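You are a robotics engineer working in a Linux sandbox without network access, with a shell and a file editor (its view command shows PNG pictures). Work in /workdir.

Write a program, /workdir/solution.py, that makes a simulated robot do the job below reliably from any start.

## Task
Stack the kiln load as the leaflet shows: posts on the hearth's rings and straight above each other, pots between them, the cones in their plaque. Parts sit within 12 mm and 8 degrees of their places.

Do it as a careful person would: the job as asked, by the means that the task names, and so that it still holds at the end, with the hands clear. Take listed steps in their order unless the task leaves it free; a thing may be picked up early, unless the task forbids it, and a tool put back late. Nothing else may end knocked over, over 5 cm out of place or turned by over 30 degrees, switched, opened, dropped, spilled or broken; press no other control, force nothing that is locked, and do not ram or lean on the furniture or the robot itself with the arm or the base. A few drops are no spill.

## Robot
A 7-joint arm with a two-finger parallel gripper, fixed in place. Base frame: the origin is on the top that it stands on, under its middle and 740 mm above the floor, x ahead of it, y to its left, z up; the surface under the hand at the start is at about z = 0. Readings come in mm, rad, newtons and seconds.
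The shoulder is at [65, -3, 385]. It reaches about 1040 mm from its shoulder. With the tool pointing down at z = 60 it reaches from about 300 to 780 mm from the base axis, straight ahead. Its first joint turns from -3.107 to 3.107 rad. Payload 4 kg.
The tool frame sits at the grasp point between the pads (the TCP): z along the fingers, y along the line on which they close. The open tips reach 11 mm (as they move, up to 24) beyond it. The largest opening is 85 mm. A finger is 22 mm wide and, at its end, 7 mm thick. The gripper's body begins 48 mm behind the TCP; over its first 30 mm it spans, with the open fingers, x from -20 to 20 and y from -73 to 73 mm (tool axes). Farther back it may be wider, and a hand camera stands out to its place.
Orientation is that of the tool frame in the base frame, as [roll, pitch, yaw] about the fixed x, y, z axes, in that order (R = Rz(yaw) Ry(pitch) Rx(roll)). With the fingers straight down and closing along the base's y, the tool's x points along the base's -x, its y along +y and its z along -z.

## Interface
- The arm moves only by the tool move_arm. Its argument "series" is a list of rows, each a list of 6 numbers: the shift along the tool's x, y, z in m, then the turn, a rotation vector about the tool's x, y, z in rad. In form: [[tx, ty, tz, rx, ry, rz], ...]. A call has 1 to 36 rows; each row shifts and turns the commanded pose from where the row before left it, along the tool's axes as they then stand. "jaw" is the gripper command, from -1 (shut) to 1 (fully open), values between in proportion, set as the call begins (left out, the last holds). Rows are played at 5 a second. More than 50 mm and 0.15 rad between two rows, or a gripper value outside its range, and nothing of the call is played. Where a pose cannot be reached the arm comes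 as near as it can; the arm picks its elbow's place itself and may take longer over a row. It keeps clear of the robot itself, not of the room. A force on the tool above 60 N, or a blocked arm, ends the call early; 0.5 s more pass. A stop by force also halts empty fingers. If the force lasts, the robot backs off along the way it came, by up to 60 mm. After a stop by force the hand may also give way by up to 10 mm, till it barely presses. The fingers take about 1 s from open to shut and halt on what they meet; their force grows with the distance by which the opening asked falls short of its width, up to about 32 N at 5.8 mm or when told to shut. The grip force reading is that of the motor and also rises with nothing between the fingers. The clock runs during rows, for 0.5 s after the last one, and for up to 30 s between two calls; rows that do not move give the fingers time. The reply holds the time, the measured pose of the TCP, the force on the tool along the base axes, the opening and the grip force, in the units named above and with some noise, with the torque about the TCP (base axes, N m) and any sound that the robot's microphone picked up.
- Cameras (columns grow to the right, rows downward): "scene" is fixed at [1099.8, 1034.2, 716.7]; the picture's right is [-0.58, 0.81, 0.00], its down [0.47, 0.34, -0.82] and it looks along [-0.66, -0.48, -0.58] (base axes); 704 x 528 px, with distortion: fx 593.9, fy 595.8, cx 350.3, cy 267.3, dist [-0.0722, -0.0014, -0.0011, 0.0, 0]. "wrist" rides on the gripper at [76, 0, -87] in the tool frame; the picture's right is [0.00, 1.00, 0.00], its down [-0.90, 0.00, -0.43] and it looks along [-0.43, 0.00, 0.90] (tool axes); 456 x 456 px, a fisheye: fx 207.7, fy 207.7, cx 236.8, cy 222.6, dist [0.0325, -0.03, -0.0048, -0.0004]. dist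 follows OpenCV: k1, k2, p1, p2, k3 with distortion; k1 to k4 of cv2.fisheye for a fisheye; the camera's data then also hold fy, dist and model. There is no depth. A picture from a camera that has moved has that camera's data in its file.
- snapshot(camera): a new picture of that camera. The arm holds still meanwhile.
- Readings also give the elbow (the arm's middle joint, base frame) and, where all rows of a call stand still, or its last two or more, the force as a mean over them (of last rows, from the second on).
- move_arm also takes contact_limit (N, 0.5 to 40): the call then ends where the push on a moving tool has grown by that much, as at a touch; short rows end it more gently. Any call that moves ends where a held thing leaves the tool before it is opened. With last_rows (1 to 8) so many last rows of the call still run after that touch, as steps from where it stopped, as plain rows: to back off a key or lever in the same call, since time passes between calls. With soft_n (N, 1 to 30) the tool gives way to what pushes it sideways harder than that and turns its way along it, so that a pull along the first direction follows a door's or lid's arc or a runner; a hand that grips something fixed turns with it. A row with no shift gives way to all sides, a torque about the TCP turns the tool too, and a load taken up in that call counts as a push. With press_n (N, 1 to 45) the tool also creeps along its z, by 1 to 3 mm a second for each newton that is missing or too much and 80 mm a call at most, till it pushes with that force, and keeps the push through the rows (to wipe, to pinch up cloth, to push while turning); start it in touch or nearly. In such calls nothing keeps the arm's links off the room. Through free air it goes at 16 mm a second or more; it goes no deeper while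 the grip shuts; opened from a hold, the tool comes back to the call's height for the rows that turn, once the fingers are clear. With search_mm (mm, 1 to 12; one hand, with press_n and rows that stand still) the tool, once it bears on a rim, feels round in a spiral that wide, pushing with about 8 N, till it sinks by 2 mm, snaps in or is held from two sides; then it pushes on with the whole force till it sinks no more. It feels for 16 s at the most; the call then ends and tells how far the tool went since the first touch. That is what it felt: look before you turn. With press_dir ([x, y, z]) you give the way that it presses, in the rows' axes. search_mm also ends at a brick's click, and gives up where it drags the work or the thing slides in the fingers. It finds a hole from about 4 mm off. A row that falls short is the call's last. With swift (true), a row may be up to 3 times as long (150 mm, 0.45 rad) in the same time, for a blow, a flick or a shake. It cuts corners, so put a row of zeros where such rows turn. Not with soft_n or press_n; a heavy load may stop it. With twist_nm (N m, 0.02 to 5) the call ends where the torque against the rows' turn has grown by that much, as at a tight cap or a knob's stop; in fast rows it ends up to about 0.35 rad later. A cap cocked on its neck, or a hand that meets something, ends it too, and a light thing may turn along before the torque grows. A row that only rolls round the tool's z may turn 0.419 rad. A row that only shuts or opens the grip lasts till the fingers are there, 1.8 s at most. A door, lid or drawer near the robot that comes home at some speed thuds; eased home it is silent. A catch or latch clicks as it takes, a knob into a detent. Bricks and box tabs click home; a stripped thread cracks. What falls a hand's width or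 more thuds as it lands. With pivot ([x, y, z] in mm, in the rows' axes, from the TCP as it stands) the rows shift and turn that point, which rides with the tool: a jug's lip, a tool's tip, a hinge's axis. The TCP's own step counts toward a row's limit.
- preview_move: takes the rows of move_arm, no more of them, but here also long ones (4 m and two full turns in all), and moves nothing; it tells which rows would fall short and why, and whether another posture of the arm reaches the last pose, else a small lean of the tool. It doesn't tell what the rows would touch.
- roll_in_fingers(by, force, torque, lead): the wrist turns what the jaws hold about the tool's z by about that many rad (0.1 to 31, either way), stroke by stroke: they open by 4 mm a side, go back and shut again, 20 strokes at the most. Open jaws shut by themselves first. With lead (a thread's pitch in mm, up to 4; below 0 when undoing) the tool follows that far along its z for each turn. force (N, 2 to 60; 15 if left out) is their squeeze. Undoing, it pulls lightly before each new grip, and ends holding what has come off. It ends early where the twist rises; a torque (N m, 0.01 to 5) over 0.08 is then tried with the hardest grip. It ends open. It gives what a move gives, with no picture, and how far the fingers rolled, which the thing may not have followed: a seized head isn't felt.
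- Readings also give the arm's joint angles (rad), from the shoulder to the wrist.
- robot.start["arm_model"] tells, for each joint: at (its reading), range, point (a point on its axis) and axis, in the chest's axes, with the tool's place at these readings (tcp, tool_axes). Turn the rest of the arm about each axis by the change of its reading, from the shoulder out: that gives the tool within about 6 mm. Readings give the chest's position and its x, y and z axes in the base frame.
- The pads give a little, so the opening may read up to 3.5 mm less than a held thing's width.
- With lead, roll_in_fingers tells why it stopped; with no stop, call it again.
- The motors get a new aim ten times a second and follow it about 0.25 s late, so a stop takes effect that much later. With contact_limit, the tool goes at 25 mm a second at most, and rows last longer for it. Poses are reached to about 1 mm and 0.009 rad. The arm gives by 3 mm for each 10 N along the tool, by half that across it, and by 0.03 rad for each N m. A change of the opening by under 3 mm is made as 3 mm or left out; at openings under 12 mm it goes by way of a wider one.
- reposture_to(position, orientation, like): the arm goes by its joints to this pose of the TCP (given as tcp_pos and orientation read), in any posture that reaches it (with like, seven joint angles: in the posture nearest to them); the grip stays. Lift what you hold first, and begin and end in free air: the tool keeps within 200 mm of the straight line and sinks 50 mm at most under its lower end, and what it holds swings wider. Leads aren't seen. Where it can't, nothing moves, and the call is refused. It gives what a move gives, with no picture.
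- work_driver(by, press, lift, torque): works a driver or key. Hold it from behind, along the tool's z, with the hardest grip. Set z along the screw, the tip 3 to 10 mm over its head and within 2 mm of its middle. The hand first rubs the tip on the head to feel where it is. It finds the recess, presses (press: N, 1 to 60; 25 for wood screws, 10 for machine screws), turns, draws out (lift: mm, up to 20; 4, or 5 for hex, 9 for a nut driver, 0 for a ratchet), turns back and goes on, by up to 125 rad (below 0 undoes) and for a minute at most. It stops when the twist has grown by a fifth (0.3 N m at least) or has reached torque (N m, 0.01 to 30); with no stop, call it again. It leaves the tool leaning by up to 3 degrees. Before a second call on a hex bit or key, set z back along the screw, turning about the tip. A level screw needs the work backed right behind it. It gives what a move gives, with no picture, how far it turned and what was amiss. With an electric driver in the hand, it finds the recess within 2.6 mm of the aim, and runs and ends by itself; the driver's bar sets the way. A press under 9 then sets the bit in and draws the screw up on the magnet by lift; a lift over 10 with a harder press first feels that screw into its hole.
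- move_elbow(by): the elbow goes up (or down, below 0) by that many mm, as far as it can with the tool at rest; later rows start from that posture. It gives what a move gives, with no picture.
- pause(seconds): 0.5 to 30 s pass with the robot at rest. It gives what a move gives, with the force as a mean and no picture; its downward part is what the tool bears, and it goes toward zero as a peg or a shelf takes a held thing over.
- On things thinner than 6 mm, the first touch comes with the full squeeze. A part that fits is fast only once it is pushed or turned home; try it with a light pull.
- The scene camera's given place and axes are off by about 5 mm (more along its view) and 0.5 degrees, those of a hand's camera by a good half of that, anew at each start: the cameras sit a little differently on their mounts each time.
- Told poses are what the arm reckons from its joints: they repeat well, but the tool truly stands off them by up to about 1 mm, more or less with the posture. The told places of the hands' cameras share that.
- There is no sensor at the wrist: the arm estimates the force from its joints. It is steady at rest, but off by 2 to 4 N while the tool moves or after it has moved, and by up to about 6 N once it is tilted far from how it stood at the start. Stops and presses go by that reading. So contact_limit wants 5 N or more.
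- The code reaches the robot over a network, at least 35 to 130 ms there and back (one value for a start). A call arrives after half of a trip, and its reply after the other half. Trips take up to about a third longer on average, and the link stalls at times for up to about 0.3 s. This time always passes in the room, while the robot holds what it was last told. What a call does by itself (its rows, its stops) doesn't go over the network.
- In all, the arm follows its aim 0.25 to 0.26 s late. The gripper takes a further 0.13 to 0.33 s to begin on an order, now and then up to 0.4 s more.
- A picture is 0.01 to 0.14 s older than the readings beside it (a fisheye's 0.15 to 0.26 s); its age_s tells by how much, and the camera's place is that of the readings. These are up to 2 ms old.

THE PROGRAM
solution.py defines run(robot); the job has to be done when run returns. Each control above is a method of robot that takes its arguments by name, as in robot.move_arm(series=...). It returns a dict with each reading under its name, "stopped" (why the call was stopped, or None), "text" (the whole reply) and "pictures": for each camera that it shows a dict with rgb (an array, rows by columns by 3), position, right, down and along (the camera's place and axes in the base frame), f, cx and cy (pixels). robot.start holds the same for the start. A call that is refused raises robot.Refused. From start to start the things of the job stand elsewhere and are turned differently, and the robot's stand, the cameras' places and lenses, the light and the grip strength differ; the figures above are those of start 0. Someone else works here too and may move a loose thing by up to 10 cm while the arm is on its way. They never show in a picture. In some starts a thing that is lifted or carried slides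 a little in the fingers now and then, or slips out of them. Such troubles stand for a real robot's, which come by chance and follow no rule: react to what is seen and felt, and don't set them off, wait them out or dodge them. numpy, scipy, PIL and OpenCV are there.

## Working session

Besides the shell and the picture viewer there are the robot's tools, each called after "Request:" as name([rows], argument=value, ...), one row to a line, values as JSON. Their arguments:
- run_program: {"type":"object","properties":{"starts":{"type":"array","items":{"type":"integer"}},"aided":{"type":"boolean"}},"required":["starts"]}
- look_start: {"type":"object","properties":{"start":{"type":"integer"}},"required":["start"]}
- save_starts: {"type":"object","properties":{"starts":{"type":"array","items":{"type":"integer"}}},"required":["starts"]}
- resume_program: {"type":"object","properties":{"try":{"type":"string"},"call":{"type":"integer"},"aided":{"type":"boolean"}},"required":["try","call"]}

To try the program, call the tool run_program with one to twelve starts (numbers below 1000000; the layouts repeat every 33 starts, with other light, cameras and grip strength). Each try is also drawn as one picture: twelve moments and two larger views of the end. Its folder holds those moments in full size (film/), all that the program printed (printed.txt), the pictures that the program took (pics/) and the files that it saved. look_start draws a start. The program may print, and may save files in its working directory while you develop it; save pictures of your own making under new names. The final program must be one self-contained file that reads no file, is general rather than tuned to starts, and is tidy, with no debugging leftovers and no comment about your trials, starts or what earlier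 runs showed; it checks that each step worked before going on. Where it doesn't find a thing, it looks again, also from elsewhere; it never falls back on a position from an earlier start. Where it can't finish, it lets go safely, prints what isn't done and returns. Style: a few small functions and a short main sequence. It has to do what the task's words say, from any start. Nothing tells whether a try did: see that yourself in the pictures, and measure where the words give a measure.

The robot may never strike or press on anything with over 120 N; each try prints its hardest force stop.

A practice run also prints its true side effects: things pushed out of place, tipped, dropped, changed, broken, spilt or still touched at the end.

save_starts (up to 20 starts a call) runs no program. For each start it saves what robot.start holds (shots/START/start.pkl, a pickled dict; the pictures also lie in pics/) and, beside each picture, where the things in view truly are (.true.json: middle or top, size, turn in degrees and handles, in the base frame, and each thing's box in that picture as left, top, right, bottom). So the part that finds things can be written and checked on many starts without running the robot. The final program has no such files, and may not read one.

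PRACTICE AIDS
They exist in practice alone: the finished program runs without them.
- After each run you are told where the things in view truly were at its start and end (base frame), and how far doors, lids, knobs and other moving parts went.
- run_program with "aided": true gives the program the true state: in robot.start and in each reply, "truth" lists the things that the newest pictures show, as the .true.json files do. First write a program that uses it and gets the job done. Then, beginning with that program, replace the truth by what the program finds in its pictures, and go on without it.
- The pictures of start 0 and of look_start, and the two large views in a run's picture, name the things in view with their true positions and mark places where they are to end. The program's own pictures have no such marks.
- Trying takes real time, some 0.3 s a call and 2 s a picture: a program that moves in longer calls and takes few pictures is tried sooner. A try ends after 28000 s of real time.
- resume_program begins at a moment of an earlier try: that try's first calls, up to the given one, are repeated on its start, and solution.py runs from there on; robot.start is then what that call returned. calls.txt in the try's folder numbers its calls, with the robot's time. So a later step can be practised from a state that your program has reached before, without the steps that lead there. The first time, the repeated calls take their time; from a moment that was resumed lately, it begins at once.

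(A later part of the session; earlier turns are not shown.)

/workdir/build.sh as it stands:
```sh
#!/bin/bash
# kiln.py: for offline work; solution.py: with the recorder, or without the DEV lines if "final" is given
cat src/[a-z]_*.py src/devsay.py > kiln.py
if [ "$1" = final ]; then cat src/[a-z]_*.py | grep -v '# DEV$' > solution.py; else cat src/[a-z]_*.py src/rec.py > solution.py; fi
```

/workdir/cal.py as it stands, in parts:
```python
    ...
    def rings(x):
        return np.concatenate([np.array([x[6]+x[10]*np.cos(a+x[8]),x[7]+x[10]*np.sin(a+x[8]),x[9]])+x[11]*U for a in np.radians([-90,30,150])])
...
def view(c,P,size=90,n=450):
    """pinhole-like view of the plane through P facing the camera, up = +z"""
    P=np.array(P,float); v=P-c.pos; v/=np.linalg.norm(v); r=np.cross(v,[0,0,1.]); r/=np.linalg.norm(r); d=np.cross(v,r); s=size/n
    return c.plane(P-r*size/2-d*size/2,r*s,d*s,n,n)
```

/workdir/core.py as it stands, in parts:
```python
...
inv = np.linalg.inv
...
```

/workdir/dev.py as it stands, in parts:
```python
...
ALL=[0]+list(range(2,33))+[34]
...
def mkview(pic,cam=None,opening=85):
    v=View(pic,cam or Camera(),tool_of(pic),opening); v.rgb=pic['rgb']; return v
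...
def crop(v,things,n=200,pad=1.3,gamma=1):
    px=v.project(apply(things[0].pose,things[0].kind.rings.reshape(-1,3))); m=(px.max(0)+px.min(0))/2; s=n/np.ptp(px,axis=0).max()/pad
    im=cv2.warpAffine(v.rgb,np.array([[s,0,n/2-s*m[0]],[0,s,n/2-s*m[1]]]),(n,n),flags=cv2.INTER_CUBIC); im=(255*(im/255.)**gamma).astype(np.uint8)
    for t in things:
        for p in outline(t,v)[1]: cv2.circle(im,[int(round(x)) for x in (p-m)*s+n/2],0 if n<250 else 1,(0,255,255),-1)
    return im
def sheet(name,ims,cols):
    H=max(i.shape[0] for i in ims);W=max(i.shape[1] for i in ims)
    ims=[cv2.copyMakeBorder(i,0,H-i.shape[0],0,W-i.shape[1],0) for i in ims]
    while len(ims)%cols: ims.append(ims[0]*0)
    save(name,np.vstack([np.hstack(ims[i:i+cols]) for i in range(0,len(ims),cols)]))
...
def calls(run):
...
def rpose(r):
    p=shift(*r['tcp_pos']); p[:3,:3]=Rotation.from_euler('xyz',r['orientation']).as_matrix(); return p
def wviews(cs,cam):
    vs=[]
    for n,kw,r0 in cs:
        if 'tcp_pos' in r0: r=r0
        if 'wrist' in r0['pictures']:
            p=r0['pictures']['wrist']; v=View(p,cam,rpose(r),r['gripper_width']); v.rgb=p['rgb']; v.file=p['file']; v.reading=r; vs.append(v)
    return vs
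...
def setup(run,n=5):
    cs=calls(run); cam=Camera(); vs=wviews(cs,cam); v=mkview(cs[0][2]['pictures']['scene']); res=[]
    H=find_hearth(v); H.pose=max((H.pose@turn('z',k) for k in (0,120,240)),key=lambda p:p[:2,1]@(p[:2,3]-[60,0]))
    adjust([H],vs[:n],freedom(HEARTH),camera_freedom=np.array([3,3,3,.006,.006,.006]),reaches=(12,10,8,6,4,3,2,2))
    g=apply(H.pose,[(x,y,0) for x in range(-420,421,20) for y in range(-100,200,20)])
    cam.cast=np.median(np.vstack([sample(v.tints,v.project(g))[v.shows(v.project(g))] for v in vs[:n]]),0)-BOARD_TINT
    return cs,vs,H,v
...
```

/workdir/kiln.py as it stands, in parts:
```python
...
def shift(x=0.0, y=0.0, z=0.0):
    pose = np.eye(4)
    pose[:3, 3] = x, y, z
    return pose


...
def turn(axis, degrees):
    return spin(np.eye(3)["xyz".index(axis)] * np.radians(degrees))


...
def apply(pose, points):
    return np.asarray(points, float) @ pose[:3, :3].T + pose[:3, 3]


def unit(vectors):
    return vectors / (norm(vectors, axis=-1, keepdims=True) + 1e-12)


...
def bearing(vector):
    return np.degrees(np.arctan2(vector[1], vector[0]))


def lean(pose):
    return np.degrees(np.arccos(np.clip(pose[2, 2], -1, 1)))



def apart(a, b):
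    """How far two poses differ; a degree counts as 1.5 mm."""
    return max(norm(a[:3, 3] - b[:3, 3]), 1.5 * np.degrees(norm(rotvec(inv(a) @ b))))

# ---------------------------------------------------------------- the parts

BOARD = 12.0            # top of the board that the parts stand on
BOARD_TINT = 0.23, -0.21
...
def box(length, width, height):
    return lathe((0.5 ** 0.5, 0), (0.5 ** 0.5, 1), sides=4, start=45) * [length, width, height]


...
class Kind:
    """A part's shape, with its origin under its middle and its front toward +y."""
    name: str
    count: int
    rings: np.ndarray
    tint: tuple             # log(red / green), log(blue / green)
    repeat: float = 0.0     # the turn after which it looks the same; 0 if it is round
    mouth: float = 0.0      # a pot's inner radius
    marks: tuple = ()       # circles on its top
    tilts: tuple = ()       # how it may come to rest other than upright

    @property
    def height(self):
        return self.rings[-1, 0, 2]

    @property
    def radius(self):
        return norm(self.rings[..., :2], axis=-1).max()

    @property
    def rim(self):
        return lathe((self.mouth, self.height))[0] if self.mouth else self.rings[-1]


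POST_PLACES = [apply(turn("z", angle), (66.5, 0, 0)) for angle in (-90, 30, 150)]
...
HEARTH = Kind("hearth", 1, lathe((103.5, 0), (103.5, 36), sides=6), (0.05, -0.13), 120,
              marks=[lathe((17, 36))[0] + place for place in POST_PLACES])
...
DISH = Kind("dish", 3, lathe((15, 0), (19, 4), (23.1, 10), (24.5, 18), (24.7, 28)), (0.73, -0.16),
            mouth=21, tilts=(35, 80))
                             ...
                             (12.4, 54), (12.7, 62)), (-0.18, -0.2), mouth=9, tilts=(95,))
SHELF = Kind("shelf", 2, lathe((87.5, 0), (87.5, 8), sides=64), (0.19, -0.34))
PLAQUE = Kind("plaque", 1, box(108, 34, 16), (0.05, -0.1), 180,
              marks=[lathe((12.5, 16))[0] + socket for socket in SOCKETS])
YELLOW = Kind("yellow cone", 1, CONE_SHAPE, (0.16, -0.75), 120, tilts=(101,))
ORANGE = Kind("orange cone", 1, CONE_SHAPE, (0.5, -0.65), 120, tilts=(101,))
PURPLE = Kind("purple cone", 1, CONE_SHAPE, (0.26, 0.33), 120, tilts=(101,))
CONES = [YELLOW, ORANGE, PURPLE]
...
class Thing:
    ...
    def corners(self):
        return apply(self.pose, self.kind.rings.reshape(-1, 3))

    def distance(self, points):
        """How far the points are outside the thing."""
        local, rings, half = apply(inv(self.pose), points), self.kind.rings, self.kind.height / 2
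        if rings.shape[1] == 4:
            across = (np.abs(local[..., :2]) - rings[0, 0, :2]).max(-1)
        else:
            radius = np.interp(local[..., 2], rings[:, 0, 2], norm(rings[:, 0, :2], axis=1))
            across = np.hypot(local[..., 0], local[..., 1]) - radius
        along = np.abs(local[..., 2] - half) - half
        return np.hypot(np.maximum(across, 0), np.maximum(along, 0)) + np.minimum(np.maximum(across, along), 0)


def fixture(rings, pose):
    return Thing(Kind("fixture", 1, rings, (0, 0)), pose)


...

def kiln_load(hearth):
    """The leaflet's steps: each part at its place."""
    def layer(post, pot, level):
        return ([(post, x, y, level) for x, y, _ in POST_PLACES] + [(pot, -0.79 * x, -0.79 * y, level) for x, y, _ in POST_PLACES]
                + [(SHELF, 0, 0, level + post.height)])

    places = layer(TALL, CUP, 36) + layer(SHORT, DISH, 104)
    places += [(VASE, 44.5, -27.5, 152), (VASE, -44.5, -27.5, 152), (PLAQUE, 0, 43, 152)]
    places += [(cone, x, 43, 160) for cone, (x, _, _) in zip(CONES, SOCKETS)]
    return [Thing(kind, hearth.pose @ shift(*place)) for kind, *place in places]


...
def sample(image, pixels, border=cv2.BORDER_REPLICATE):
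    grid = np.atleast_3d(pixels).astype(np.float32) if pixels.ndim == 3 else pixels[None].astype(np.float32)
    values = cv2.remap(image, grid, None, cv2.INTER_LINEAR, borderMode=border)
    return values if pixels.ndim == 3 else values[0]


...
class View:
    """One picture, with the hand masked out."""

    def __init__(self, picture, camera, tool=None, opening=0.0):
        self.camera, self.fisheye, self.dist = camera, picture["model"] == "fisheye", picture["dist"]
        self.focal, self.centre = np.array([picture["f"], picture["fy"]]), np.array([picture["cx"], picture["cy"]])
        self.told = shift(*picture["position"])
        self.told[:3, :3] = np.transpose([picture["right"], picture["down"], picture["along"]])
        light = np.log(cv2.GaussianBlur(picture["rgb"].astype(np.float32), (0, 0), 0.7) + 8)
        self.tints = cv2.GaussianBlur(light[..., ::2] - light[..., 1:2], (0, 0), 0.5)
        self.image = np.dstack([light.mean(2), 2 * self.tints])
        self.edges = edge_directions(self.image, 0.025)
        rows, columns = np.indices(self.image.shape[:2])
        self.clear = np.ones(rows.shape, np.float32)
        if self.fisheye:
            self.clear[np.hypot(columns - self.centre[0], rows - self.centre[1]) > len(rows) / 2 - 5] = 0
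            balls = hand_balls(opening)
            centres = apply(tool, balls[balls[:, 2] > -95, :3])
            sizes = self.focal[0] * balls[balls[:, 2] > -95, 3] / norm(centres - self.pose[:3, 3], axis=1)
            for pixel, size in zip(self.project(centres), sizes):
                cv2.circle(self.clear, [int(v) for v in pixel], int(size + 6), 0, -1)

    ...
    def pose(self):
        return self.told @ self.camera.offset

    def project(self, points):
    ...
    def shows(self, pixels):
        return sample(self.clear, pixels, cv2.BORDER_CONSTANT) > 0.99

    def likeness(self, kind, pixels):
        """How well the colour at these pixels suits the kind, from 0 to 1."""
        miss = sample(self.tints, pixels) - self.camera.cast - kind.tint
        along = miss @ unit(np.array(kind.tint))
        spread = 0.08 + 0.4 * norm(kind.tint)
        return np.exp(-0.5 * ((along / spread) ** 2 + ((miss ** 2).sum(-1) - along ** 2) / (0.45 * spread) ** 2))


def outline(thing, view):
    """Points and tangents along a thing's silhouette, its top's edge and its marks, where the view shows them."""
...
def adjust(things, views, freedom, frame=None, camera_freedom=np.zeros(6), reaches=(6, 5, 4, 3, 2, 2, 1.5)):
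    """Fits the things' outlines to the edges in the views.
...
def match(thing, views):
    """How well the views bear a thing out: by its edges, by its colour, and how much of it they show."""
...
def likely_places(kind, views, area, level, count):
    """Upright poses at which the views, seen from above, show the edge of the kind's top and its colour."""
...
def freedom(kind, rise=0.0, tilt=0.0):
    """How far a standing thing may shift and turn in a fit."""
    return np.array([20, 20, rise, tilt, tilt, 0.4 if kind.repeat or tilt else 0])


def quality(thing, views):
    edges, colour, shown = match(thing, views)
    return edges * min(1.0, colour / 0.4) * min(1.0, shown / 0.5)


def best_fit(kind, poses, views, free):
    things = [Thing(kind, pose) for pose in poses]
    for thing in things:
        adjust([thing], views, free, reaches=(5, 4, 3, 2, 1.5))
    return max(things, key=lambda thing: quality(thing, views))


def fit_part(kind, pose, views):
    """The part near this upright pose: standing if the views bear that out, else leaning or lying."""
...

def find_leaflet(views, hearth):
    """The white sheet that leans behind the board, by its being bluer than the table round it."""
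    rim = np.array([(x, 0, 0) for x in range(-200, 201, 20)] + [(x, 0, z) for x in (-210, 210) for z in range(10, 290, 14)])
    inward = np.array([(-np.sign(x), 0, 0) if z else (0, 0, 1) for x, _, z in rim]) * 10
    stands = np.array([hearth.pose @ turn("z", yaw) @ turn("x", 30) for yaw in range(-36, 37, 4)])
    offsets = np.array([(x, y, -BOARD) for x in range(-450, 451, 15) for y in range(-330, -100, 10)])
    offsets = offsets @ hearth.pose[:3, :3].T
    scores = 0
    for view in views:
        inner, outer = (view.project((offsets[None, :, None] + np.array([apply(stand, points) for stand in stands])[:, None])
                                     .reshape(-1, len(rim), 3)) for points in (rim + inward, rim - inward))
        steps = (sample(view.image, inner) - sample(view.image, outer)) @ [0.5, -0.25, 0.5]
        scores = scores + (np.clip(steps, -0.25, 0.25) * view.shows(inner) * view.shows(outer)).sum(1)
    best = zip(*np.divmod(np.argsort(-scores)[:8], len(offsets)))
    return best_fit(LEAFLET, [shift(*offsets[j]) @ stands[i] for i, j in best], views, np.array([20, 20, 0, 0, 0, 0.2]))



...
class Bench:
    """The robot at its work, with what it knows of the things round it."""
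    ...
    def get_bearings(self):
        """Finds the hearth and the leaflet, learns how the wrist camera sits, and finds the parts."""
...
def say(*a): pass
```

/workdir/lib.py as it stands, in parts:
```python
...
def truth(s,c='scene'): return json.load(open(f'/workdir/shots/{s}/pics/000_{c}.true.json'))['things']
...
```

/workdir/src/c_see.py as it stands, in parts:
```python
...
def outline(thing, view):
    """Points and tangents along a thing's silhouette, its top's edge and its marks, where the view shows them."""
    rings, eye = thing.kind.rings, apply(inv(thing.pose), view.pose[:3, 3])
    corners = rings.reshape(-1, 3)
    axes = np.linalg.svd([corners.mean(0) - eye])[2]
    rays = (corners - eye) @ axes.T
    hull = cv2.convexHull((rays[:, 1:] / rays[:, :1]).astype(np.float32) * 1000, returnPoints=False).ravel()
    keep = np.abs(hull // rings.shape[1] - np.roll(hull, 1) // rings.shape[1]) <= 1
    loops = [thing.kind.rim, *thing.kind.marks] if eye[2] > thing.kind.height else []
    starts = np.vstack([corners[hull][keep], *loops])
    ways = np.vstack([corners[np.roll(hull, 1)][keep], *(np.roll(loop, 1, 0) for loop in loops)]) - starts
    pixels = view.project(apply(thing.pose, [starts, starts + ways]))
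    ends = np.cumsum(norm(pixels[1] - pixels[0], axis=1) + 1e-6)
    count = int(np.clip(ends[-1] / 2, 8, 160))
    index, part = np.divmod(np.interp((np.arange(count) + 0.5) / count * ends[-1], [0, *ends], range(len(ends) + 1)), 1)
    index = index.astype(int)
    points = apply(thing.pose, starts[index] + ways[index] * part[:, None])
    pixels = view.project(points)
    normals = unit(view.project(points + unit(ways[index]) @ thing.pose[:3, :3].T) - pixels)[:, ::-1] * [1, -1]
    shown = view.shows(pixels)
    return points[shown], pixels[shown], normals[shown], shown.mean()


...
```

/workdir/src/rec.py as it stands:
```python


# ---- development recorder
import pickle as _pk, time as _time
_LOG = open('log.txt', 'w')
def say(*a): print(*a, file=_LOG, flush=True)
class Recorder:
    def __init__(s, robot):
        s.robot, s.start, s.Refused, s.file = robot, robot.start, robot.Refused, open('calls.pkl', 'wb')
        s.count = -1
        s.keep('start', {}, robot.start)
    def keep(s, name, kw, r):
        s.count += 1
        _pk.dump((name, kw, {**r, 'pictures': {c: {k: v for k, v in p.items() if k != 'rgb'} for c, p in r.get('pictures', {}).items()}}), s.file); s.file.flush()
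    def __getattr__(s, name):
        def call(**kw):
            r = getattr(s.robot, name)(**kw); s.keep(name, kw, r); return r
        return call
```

```bash
cd /workdir && cat > tmp/moves.py <<'E'
import sys,pickle,numpy as np
np.set_printoptions(precision=1,suppress=True,linewidth=200)
def load(run):
    f=open(f'runs/{run}/calls.pkl','rb'); out=[]
    while 1:
        try: out.append(pickle.load(f))
        except EOFError: return out
if __name__=='__main__':
    cs=load(sys.argv[1]); print(cs[0][2]['truth'][0]); print([ (i,n) for i,(n,k,r) in enumerate(cs) if 'truth' in r][:12]); print(len(cs[0][2]['truth']))
    print(cs[-1][2]['text'][:1500])
E
python3 tmp/moves.py 014_start6; grep -E "found|hearth" runs/014_start7/log.txt | grep -E "dish|hearth";  grep -E "found|hearth" runs/014_start5/log.txt | grep -E "dish|hearth"; grep -c REFUSED runs/014_*/log.txt
```

```text
{'name': 'tall kiln post', 'centre': [598.0, 325.0, 42.0], 'size': [26.0, 26.0, 60.0], 'yaw': -180.0, 'tilt': 0, 'foot_top_z': [12.0, 72.0]}
[(0, 'start'), (1, 'move_arm'), (2, 'reposture_to'), (3, 'reposture_to'), (4, 'reposture_to'), (5, 'move_arm'), (6, 'snapshot'), (7, 'reposture_to'), (8, 'reposture_to'), (9, 'move_arm'), (10, 'snapshot'), (11, 'reposture_to')]
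16
clock: 168.1
tcp_pos: [662.0, 405.8, 83.8]
orientation: [3.141, -0.263, 0.053]
ft_force: [-1.6, -1.0, 2.9]
mean force: [-2.08, -1.57, 4.34]
moment: [0.03, -0.13, -0.15]
gripper_width: 0.0
grip_force: 34.1
joint angles: [0.66, 1.18, 0.014, 0.935, 0.188, 0.817, -0.719]
elbow: [371.0, 234.0, 544.9]
joints allow a turn about the tool's z of: [2.793, -4.189]
chest position: [0.0, 0.0, 384.8]
chest axes: [[1.0, 0.0, 0.0], [0.0, 1.0, 0.0], [0.0, 0.0, 1.0]]
stopped in row 5: the held thing left the tool; the commanded pose is now the measured one
   found dish [237.66 489.37  21.7 ] 0 0.92
   found dish [236.97 408.04  21.39] 0 0.91
   found dish [215.22 331.03  19.51] 0 0.88
hearth [450.34 400.93  12.  ] -0.06052420162590816 camera [-0.44 -1.49  3.13] [-5.7  -0.26 -2.36] [-0.01 -0.06]
   found dish [237.75 490.69  24.43] 0 0.95
   found dish [237.22 409.03  23.54] 0 0.94
   found dish [167.37 278.79  20.01] 75 0.89
hearth [449.51 402.1   12.  ] 0.03208588963177273 camera [3.84 1.2  2.88] [ 1.13 -3.92 -6.29] [-0.04 -0.04]
runs/014_start0/log.txt:0
runs/014_start2/log.txt:0
runs/014_start5/log.txt:0
runs/014_start6/log.txt:0
runs/014_start7/log.txt:0
runs/014_start8/log.txt:0
```

```bash
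cd /workdir && cat > tmp/moves.py <<'E'
import sys,pickle,numpy as np
np.set_printoptions(precision=0,suppress=True,linewidth=200)
def load(run):
    f=open(f'runs/{run}/calls.pkl','rb'); out=[]
    while 1:
        try: out.append(pickle.load(f))
        except EOFError: return out
def moves(run):
    cs=load(run); known=[]; tcp=None
    for i,(n,k,r) in enumerate(cs):
        if 'tcp_pos' in r: tcp=np.array(r['tcp_pos']); w=r['gripper_width']
        if r.get('stopped') and 'changed by as much' not in r['stopped']: print('  ',i,'STOP',r['stopped'][:60],tcp)
        for t in r.get('truth',[]):
            c=np.array(t['centre'])
            if not any(a==t['name'] and np.linalg.norm(c-b)<3 for a,b in known):
                if i and np.linalg.norm(c[:2]-tcp[:2])>25 and c[2]<70: print('  ',i,n,t['name'],c,t['tilt'],'tcp',tcp)
                known.append((t['name'],c))
if __name__=='__main__':
    for run in sys.argv[1:]: print(run); moves(run)
E
python3 tmp/moves.py 014_start{0,2,5,6,7,8}; grep -n -B1 -A1 "refit" runs/014_start7/log.txt | grep -A2 "found dish"
```

```text
014_start0
014_start2
014_start5
014_start6
   98 STOP stopped in row 5: the held thing left the tool; the commande [662. 406.  84.]
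014_start7
014_start8
15-   found dish [237.66 489.37  21.7 ] 0 0.92
16:   refit dish [0.51 0.2  0.  ] 0.0 [0.91 0.96 4.  ] [238.17 489.56  12.  ]
17-   found dish [236.97 408.04  21.39] 0 0.91
18:   refit dish [0.31 0.8  0.  ] 0.0 [0.88 0.96 3.97] [237.27 408.84  12.  ]
19-   found dish [215.22 331.03  19.51] 0 0.88
20:   refit dish [-0.78 -0.72  0.  ] 0.0 [0.79 0.96 3.  ] [214.44 330.31   0.  ]
21-   found vase [572.71 585.55  41.44] 0 0.78
```

```bash
cd /workdir && cat > tmp/tilts.py <<'E'
from dev import *
for s in ALL:
    print(s,[(t['name'][:9],t['centre'],t['tilt']) for t in lib.truth(s) if t['tilt']>2 or t['foot_top_z'][0]<8])
E
python3 tmp/tilts.py | grep -v "\[\]$"; cat > tmp/d5.py <<'E'
from dev import *
ims=[]
for run,c in (('014_start5',(167,273,20)),('014_start2',(183,274,21)),('014_start2',(132,628,20))):
    cs,vs,H,sc=setup(run)
    t=fit_part(DISH,shift(c[0],c[1],12),vs[:5]); print(t.middle,lean(t.pose),match(t,vs[:5]))
    ims+=[crop(v,[t],200,1.8) for v in vs[:5]]
sheet('tmp/d5.png',ims,5)
E
OMP_NUM_THREADS=1 python3 tmp/d5.py
```

```text
0 [('sake cup', [745.0, 252.0, 23.0], 0)]
2 [('sauce dis', [183.0, 274.0, 21.0], 39), ('sauce dis', [132.0, 628.0, 20.0], 33)]
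3 [('sake cup', [628.0, 250.0, 23.0], 0)]
5 [('sauce dis', [167.0, 273.0, 20.0], 36)]
14 [('sauce dis', [142.0, 273.0, 20.0], 34)]
16 [('sauce dis', [181.0, 274.0, 21.0], 48)]
17 [('sake cup', [707.0, 250.0, 23.0], 0)]
18 [('sauce dis', [74.0, 629.0, 20.0], 30)]
22 [('sauce dis', [330.0, 629.0, 20.0], 30)]
24 [('sauce dis', [126.0, 628.0, 20.0], 31)]
25 [('sauce dis', [140.0, 627.0, 21.0], 38)]
30 [('sauce dis', [185.0, 274.0, 21.0], 38)]
31 [('sake cup', [673.0, 200.0, 23.0], 0)]
32 [('sauce dis', [404.0, 528.0, 20.0], 32)]
34 [('sauce dis', [127.0, 626.0, 21.0], 38)]
[166.85 276.34  21.07] 47.974825501124066 (np.float64(0.7296044297448754), np.float64(0.9828653593395568), np.float64(2.0))
[184.   273.76  21.63] 0.0 (np.float64(0.6012231342950703), np.float64(0.954959555781267), np.float64(3.0))
[131.21 633.2   21.21] 64.9222681269919 (np.float64(0.7708151103174901), np.float64(0.981621570417561), np.float64(4.299795186891961))
```

View /workdir/tmp/d5.png

```text
The path /workdir/tmp/d5.png does not exist. Please provide a valid path.
```

```bash
cd /workdir && grep -n "def save" -A4 lib.py; find . -name "d5.png*"
```

```text
53:def save(n,im): cv2.imwrite(f'/workdir/tmp/{n}.png',np.ascontiguousarray(im[:,:,::-1]))
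```

```bash
cd /workdir && sed -i "s#'tmp/d5.png'#'d5'#" tmp/d5.py && OMP_NUM_THREADS=1 python3 tmp/d5.py >/dev/null
```

```text
(no output)
```

View /workdir/tmp/d5.png

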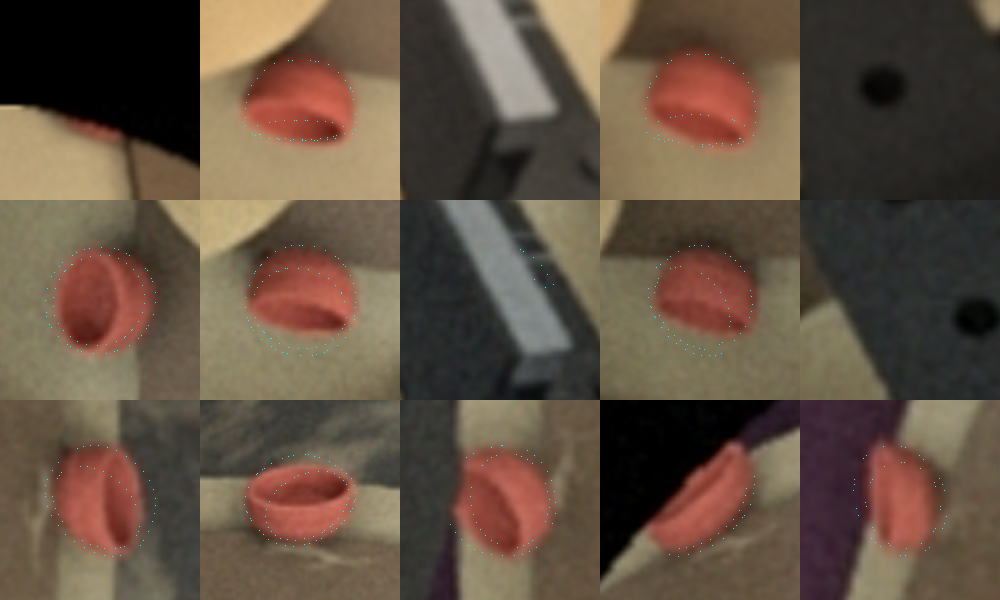

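```bash
cd /workdir && cat > tmp/d6.py <<'E'
from dev import *
ims=[]
for run,ks in (('014_start7',(234,239)),('014_start8',(347,352))):
    cs=calls(run)
    for k in ks:
        r=cs[k][2]; ims.append(r['pictures']['wrist']['rgb'])
        tool=rpose(cs[k-1][2])
        print(run,k,tool[:3,3],[(t['name'],t['centre'],t['tilt']) for t in r['truth'] if norm(np.array(t['centre'])-tool[:3,3])<40])
cs=calls('014_start0'); ims+= [cs[k][2]['pictures']['wrist']['rgb'] for k in [i for i,c in enumerate(cs) if c[0]=='snapshot'][-10:-8]]
sheet('d6',ims,3)
E
OMP_NUM_THREADS=1 python3 tmp/d6.py
```

```text
014_start7 234 [404.3 374.9 161.6] [('sauce dish', [404.0, 374.0, 138.0], 1)]
014_start7 239 [405.3 375.  237.9] []
014_start8 347 [483.3 439.4 221.6] []
014_start8 352 [483.6 439.5 292.3] []
```

View /workdir/tmp/d6.png

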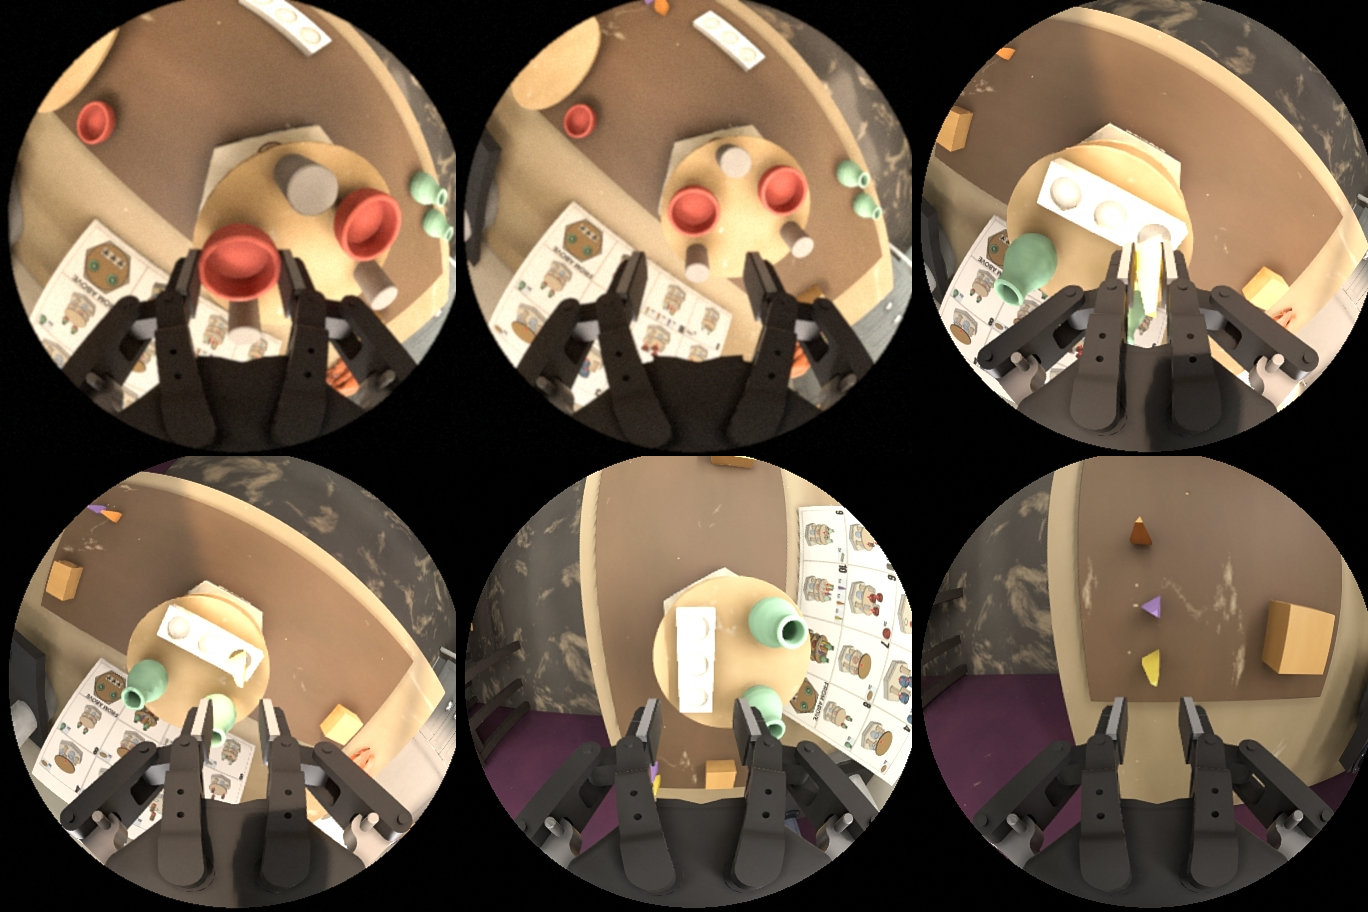

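```bash
cd /workdir
cat >> dev.py <<'E'
class Replay:
    class Refused(Exception): pass
    def __init__(s,run): s.cs=calls(run); s.start=s.cs[0][2]; s.count=0
    def __getattr__(s,name):
        def call(**kw):
            s.count+=1
            while s.cs[s.count][0]!=name: s.count+=1
            return s.cs[s.count][2]
        return call
E
cat > tmp/d5.py <<'E'
from dev import *
import kiln
ims=[]
for run,cs_ in (('014_start5',[(167,273,20,36,-90)]),('014_start2',[(183,274,21,39,-90),(132,628,20,33,90)])):
    r=Replay(run); b=Bench(r); b.get_bearings(); vs=wviews(r.cs,b.camera)[:5]
    for c in cs_:
        p=shift(*c[:3])@turn('z',c[4])@turn('y',c[3])@shift(z=-14); t=Thing(DISH,p); print('true',np.array(match(t,vs)))
        t0=Thing(DISH,p); adjust([t],vs,freedom(DISH,6,.2),reaches=(5,4,3,2,1.5)); print('  fit',t.middle,lean(t.pose),bearing(t.pose[:3,2]),np.array(match(t,vs)))
        u=fit_part(DISH,shift(c[0],c[1],12),vs); print('  blind',u.middle,lean(u.pose),bearing(u.pose[:3,2]),np.array(match(u,vs)))
        ims+=[crop(v,[t],260,1.5) for v in vs if outline(t,v)[3]>.5][:4]; ims+=[ims[0]*0]*(-len(ims)%4)
sheet('d5',ims,4)
E
OMP_NUM_THREADS=1 python3 tmp/d5.py
```

```text
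true [0.78 0.98 2.  ]
  fit [165.93 275.91  18.07] 39.65823438324815 -92.3727306707794 [0.89 0.98 2.  ]
  blind [166.22 276.54  21.39] 45.09427331241503 -78.66693122003926 [0.78 0.98 2.  ]
true [0.85 0.97 3.  ]
  fit [183.33 275.86  20.09] 42.12677427546689 -89.11853982313836 [0.88 0.97 3.  ]
  blind [183.64 272.92  21.15] 0.0 0.0 [0.62 0.96 3.  ]
true [0.81 0.98 3.73]
  fit [133.14 627.71  19.66] 32.241137256905596 86.9286333851356 [0.84 0.98 3.74]
  blind [130.28 633.41  21.5 ] 66.94650123860956 -46.50428682919864 [0.78 0.98 4.27]
```

View /workdir/tmp/d5.png

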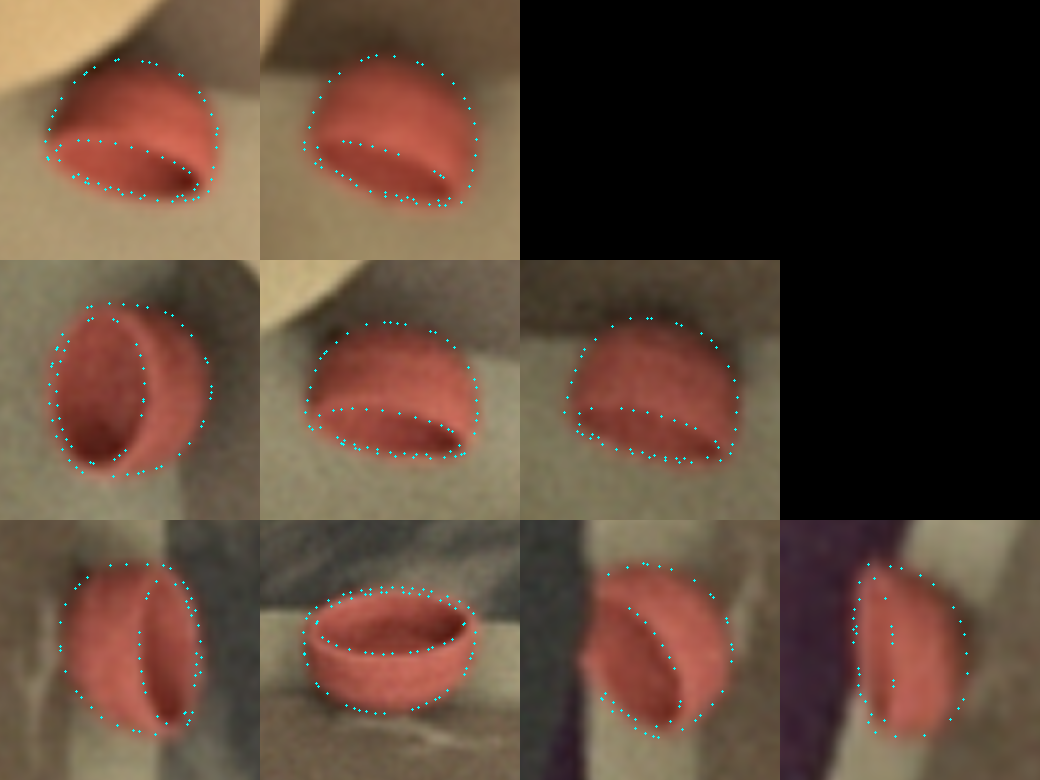

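```bash
cd /workdir && cp -r src tmp/src_v1 && python3 - <<'E'
def edit(p,*pairs):
    s=open(p).read()
    for a,b in pairs:
        assert s.count(a)==1,(p,a,s.count(a)); s=s.replace(a,b)
    open(p,'w').write(s)
edit('src/a_geom.py',("\n\n\n\ndef apart","\n\n\ndef apart"))
edit('src/b_parts.py',
('''        if rings.shape[1] == 4:
            across = (np.abs(local[..., :2]) - rings[0, 0, :2]).max(-1)
''','''        if rings.shape[1] in (4, 6):
            sides = (rings[0] + np.roll(rings[0], 1, 0))[:, :2] / 2
            across = (local[..., :2] @ unit(sides).T - norm(sides, axis=1)).max(-1)
'''),
('''    def distance(self, points):''','''    @property
    def top(self):
        return self.corners[:, 2].max()

    @property
    def upright(self):
        return lean(self.pose) < 6

    def under(self, points, margin=0.0):
        """Whether the points lie over or under the thing."""
        return self.distance(points * [1, 1, 0] + self.middle * [0, 0, 1]) < margin

    def distance(self, points):'''),
("(0.16, -0.75), 120, tilts=(101,)","(0.16, -0.75), 120, tilts=(96,)"),
("(0.5, -0.65), 120, tilts=(101,)","(0.5, -0.65), 120, tilts=(96,)"),
("(0.26, 0.33), 120, tilts=(101,)","(0.26, 0.33), 120, tilts=(96,)"),
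("sides=64), (0.19, -0.34))","sides=64), (0.19, -0.34), tilts=(20,))"),
("(cone, x, 43, 160)","(cone, x, 43, 162)"),
('''def kiln_load(hearth):''','''def ware_board(hearth):
    """The board that carries the hearth, and its two blocks for the shelves."""
    return [fixture(box(880, 330, BOARD), hearth @ shift(0, 50, -BOARD)),
            *(fixture(box(70, 70, 40), hearth @ shift(x, -20, 0)) for x in (-350, 350))]


def kiln_load(hearth):'''),
("hearth.pose @ shift(*place))","hearth @ shift(*place))"),
)
s=open('src/c_see.py').read()
a=s.index("def best_fit("); b=s.index("def find_leaflet(")
s=s[:a]+'''def best_fit(kind, poses, views, free, frame=None):
    things = [Thing(kind, pose) for pose in poses]
    for thing in things:
        adjust([thing], views, free, frame, reaches=(5, 5, 4, 3, 2, 1.5))
    return max(things, key=lambda thing: quality(thing, views))


def resting(kind, pose, floor):
    """The pose let down till the part bears on the floor, or on what that stands on."""
    points = apply(pose, np.linspace(kind.rings * [0, 0, 1], kind.rings, 5).reshape(-1, 3))
    return shift(z=(np.where(floor.under(points), floor.top, floor.pose[2, 3]) - points[:, 2]).max()) @ pose


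def fit_part(kind, pose, views, floor):
    """The part near this upright pose: standing if the views bear that out, else leaning or lying."""
    standing = [resting(kind, pose @ turn("z", yaw), floor) for yaw in range(0, 120 if kind in CONES else 1, 30)]
    thing = best_fit(kind, standing, views, freedom(kind))
    thing.pose = resting(kind, thing.pose, floor)
    edges, colour, _ = match(thing, views)
    if edges > 0.85 or colour < 0.3 or not kind.tilts:
        return thing
    fallen = [resting(kind, shift(*thing.middle) @ turn("z", yaw) @ turn("x", tilt) @ shift(z=-kind.height / 2), floor)
              for tilt in kind.tilts for yaw in range(0, 360, 30)]
    other = best_fit(kind, fallen, views, freedom(kind, rise=3, tilt=0.2))
    say('      tilted?', kind.name, thing.middle, round(quality(thing, views), 2), other.middle, round(lean(other.pose)), round(quality(other, views), 2))  # DEV
    return other if 12 < lean(other.pose) < 130 and quality(other, views) > quality(thing, views) + 0.06 else thing


def find_parts(kind, count, views, floors, known):
    """Up to count parts of a kind on or beside the floors, other than the things already known."""
    def is_new(thing):
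        return all(other.distance(thing.middle) > 3 for other in known + found)

    found, candidates = [], []
    for floor in floors:
        area = floor.corners.min(0)[:2] - 110, floor.corners.max(0)[:2] + 110
        for pose in likely_places(kind, views, area, floor.top, count + 6):
            guess = Thing(kind, pose)
            if sum(quality(thing, views) > 0.7 for thing in candidates) > count:
                break
            if is_new(guess) and match(guess, views)[1] > 0.2:
                candidates.append(fit_part(kind, pose, views, floor))
    for thing in sorted(candidates, key=lambda thing: -quality(thing, views)):
        if len(found) < count and quality(thing, views) > 0.45 and is_new(thing):
            found.append(thing)
    return found


def find_hearth(views):
    """The hearth, turned so that its board lies round it as the views show; or None."""
    places = likely_places(HEARTH, views, [(-300, -900), (1000, 900)], BOARD, 3)
    hearth = best_fit(HEARTH, [pose @ turn("z", yaw) for pose in places for yaw in (0, 60)], views, freedom(HEARTH))
    if match(hearth, views)[0] < 0.55:
        return None
    boards = [ware_board(hearth.pose @ turn("z", yaw))[0] for yaw in (0, 120, 240)]
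    scores = [sum(board_likeness(view, board) for view in views) for board in boards]
    say('   board', np.array(scores))  # DEV
    return Thing(HEARTH, hearth.pose @ turn("z", 120 * np.argmax(scores)))


def board_pixels(view, board):
    pixels = view.project(apply(board.pose, list(product(range(-420, 421, 20), range(-150, 151, 20), [BOARD]))))
    return pixels[view.shows(pixels)]


def board_likeness(view, board):
    pixels = board_pixels(view, board)
    return view.likeness(board.kind, pixels).sum() if len(pixels) else 0


'''+s[b:]
open('src/c_see.py','w').write(s)
edit('src/c_see.py',
('''        self.clear = np.ones(rows.shape, np.float32)
''','''        blown = (picture["rgb"] > 246).sum(2).astype(np.float32)
        self.glare, self.clear = np.float32(blown > 1), np.float32(cv2.erode(blown, np.ones((5, 5))) < 3)
'''),
('''        """How well the colour at these pixels suits the kind, from 0 to 1."""''','''        """How well the colour at these pixels suits the kind, from 0 to 1. Glare suits every kind a little."""'''),
('''        return np.exp(-0.5 * ((along / spread) ** 2 + ((miss ** 2).sum(-1) - along ** 2) / (0.45 * spread) ** 2))''',
'''        off = (along / spread) ** 2 + ((miss ** 2).sum(-1) - along ** 2) / (0.45 * spread) ** 2
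        return np.maximum(np.exp(-off / 2), 0.4 * sample(self.glare, pixels))'''),
('"""One picture, with the hand masked out."""','"""One picture, with the hand and what is blown out to white masked out."""'),
)
edit('src/b_parts.py',
('''def fixture(rings, pose):
    return Thing(Kind("fixture", 1, rings, (0, 0)), pose)''','''def fixture(rings, pose):
    return Thing(Kind("fixture", 1, rings, BOARD_TINT), pose)'''))
E
cat > tmp/front.py <<'E'
from dev import *
import kiln
LAY=pickle.load(open('tmp/layouts.pkl','rb'))
for s in ALL:
    st=lib.load(s); sc=[]; kiln.say=lambda *a: sc.append(a[1])
    H=find_hearth([mkview(st['pictures']['scene'])])
    print(s,sc[0].round(),(inv(LAY[s]['H'])@H.pose)[:2,3].round(),round(bearing((inv(LAY[s]['H'])@H.pose)[:3,0])),end=' | ')
E
./build.sh; OMP_NUM_THREADS=1 python3 tmp/front.py
```

```text
0 [335. 369. 422.] [ 4. -4.] 0 | 2 [436. 426. 432.] [-1. -3.] 0 | 3 [417. 442. 421.] [6. 5.] -120 | 4 [449. 393. 399.] [-1.  8.] 0 | 5 [361. 380. 422.] [ 5. -1.] 0 | 6 [374. 413. 430.] [-1.  7.] 0 | 7 [478. 451. 445.] [ 3. -1.] 0 | 8 [462. 452. 487.] [15. -3.] 0 | 9 [432. 444. 436.] [-6. -0.] -120 | 10 [425. 405. 461.] [-5. -3.] 0 | 11 [382. 384. 423.] [ -2. -13.] 0 | 12 [371. 375. 387.] [ -3. -14.] 0 | 13 [489. 492. 508.] [3. 5.] 0 | 14 [485. 500. 492.] [16.  8.] 120 | 15 [474. 484. 481.] [-8. -5.] -120 | 16 [471. 469. 518.] [10. -3.] 0 | 17 [439. 443. 477.] [20.  3.] 0 | 18 [452. 439. 441.] [1. 3.] 120 | 19 [415. 407. 401.] [-14. -11.] 0 | 20 [440. 449. 435.] [ -6. -12.] -121 | 21 [458. 455. 470.] [ 5. -0.] 0 | 22 [472. 471. 467.] [  4. -12.] 119 | 23 [414. 351. 354.] [ 2. -1.] 0 | Traceback (most recent call last):
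  File "/workdir/tmp/front.py", line 7, in <module>
    print(s,sc[0].round(),(inv(LAY[s]['H'])@H.pose)[:2,3].round(),round(bearing((inv(LAY[s]['H'])@H.pose)[:3,0])),end=' | ')
            ~~^^^
IndexError: list index out of range
```

```bash
cd /workdir && cat > tmp/ed.py <<'E'
def edit(p,*pairs):
    s=open(p).read()
    for a,b in pairs:
        assert s.count(a)==1,(p,a,s.count(a)); s=s.replace(a,b)
    open(p,'w').write(s)
def between(p,a,b,new):
    s=open(p).read(); i=s.index(a); j=s.index(b,i) if b else len(s); open(p,'w').write(s[:i]+new+s[j:])
E
cp tmp/ed.py ed.py; python3 - <<'E'
from ed import *
edit('src/c_see.py',
('''        self.glare, self.clear = np.float32(blown > 1), np.float32(cv2.erode(blown, np.ones((5, 5))) < 3)
''','''        self.glare, self.blank = np.float32(blown > 1), np.float32(cv2.erode(blown, np.ones((5, 5))) > 2)
        self.clear = np.ones(rows.shape, np.float32)
'''),
('"""One picture, with the hand and what is blown out to white masked out."""','"""One picture, with the hand masked out."""'),
("    shown = view.shows(pixels)\n    return points","    shown = view.shows(pixels) & (sample(view.blank, pixels) < 0.5)\n    return points"))
between('src/c_see.py',"    boards = [ware_board","def find_leaflet",'''    poses = [hearth.pose @ turn("z", yaw) for yaw in (0, 120, 240)]
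    boards = [ware_board(pose)[0] for pose in poses]
    for board in boards:
        adjust([board], views, freedom(HEARTH))
    say('   board', np.array([match(board, views)[0] for board in boards]))  # DEV
    return Thing(HEARTH, poses[np.argmax([match(board, views)[0] for board in boards])])


''')
edit('src/b_parts.py',('''Kind("fixture", 1, rings, BOARD_TINT)''','''Kind("fixture", 1, rings, (0, 0))'''))
E
sed -i 's/sc\[0\].round()/sc[0].round(2)/' tmp/front.py; ./build.sh; OMP_NUM_THREADS=1 python3 tmp/front.py
```

```text
0 [ 0.09 -0.    0.63] [ 4. -4.] 0 | 2 [ 0.74 -0.04  0.01] [-1. -3.] 0 | 3 [-0.01  0.03  0.68] [6. 5.] 0 | 4 [0.67 0.   0.04] [-1.  8.] 0 | 5 [-0.03  0.03  0.64] [ 5. -1.] 0 | 6 [0.02 0.01 0.68] [-1.  7.] 0 | 7 [0.75 0.06 0.05] [ 3. -1.] 0 | 8 [-0.    0.01  0.62] [15. -3.] 0 | 9 [-0.04  0.08  0.7 ] [-6. -0.] 0 | 10 [0.05 0.06 0.7 ] [-5. -3.] 0 | 11 [0.04 0.03 0.62] [ -2. -13.] 0 | 12 [0.03 0.05 0.6 ] [ -3. -14.] 0 | 13 [0.03 0.03 0.68] [3. 5.] 0 | 14 [ 0.61 -0.    0.03] [16.  8.] 0 | 15 [-0.    0.05  0.61] [-8. -5.] 0 | 16 [0.01 0.05 0.7 ] [10. -3.] 0 | 17 [0.04 0.05 0.58] [20.  3.] 0 | 18 [ 0.02 -0.    0.65] [1. 3.] 0 | 19 [ 0.64 -0.05  0.02] [-14. -11.] 0 | 20 [0.03 0.02 0.68] [ -6. -12.] -1 | 21 [0.03 0.03 0.65] [ 5. -0.] 0 | 22 [0.01 0.04 0.63] [  4. -12.] -1 | 23 [ 0.71 -0.01  0.02] [ 2. -1.] 0 | 24 [0.06 0.06 0.01] [-0. -1.] 180 | 25 [-0.03  0.    0.67] [-6. -8.] 0 | 26 [0.01 0.02 0.61] [ 4. -3.] 1 | 27 [-0.03  0.05  0.64] [ -6. -13.] 0 | 28 [0.04 0.04 0.69] [-1. -5.] 0 | 29 [-0.05  0.02  0.69] [-2. -0.] 0 | 30 [-0.    0.06  0.74] [ 8. -1.] 0 | 31 [-0.03  0.04  0.69] [1. 1.] 0 | 32 [-0.01  0.04  0.71] [ 1. 15.] 1 | 34 [0.06 0.06 0.62] [7. 3.] 0 | 
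```

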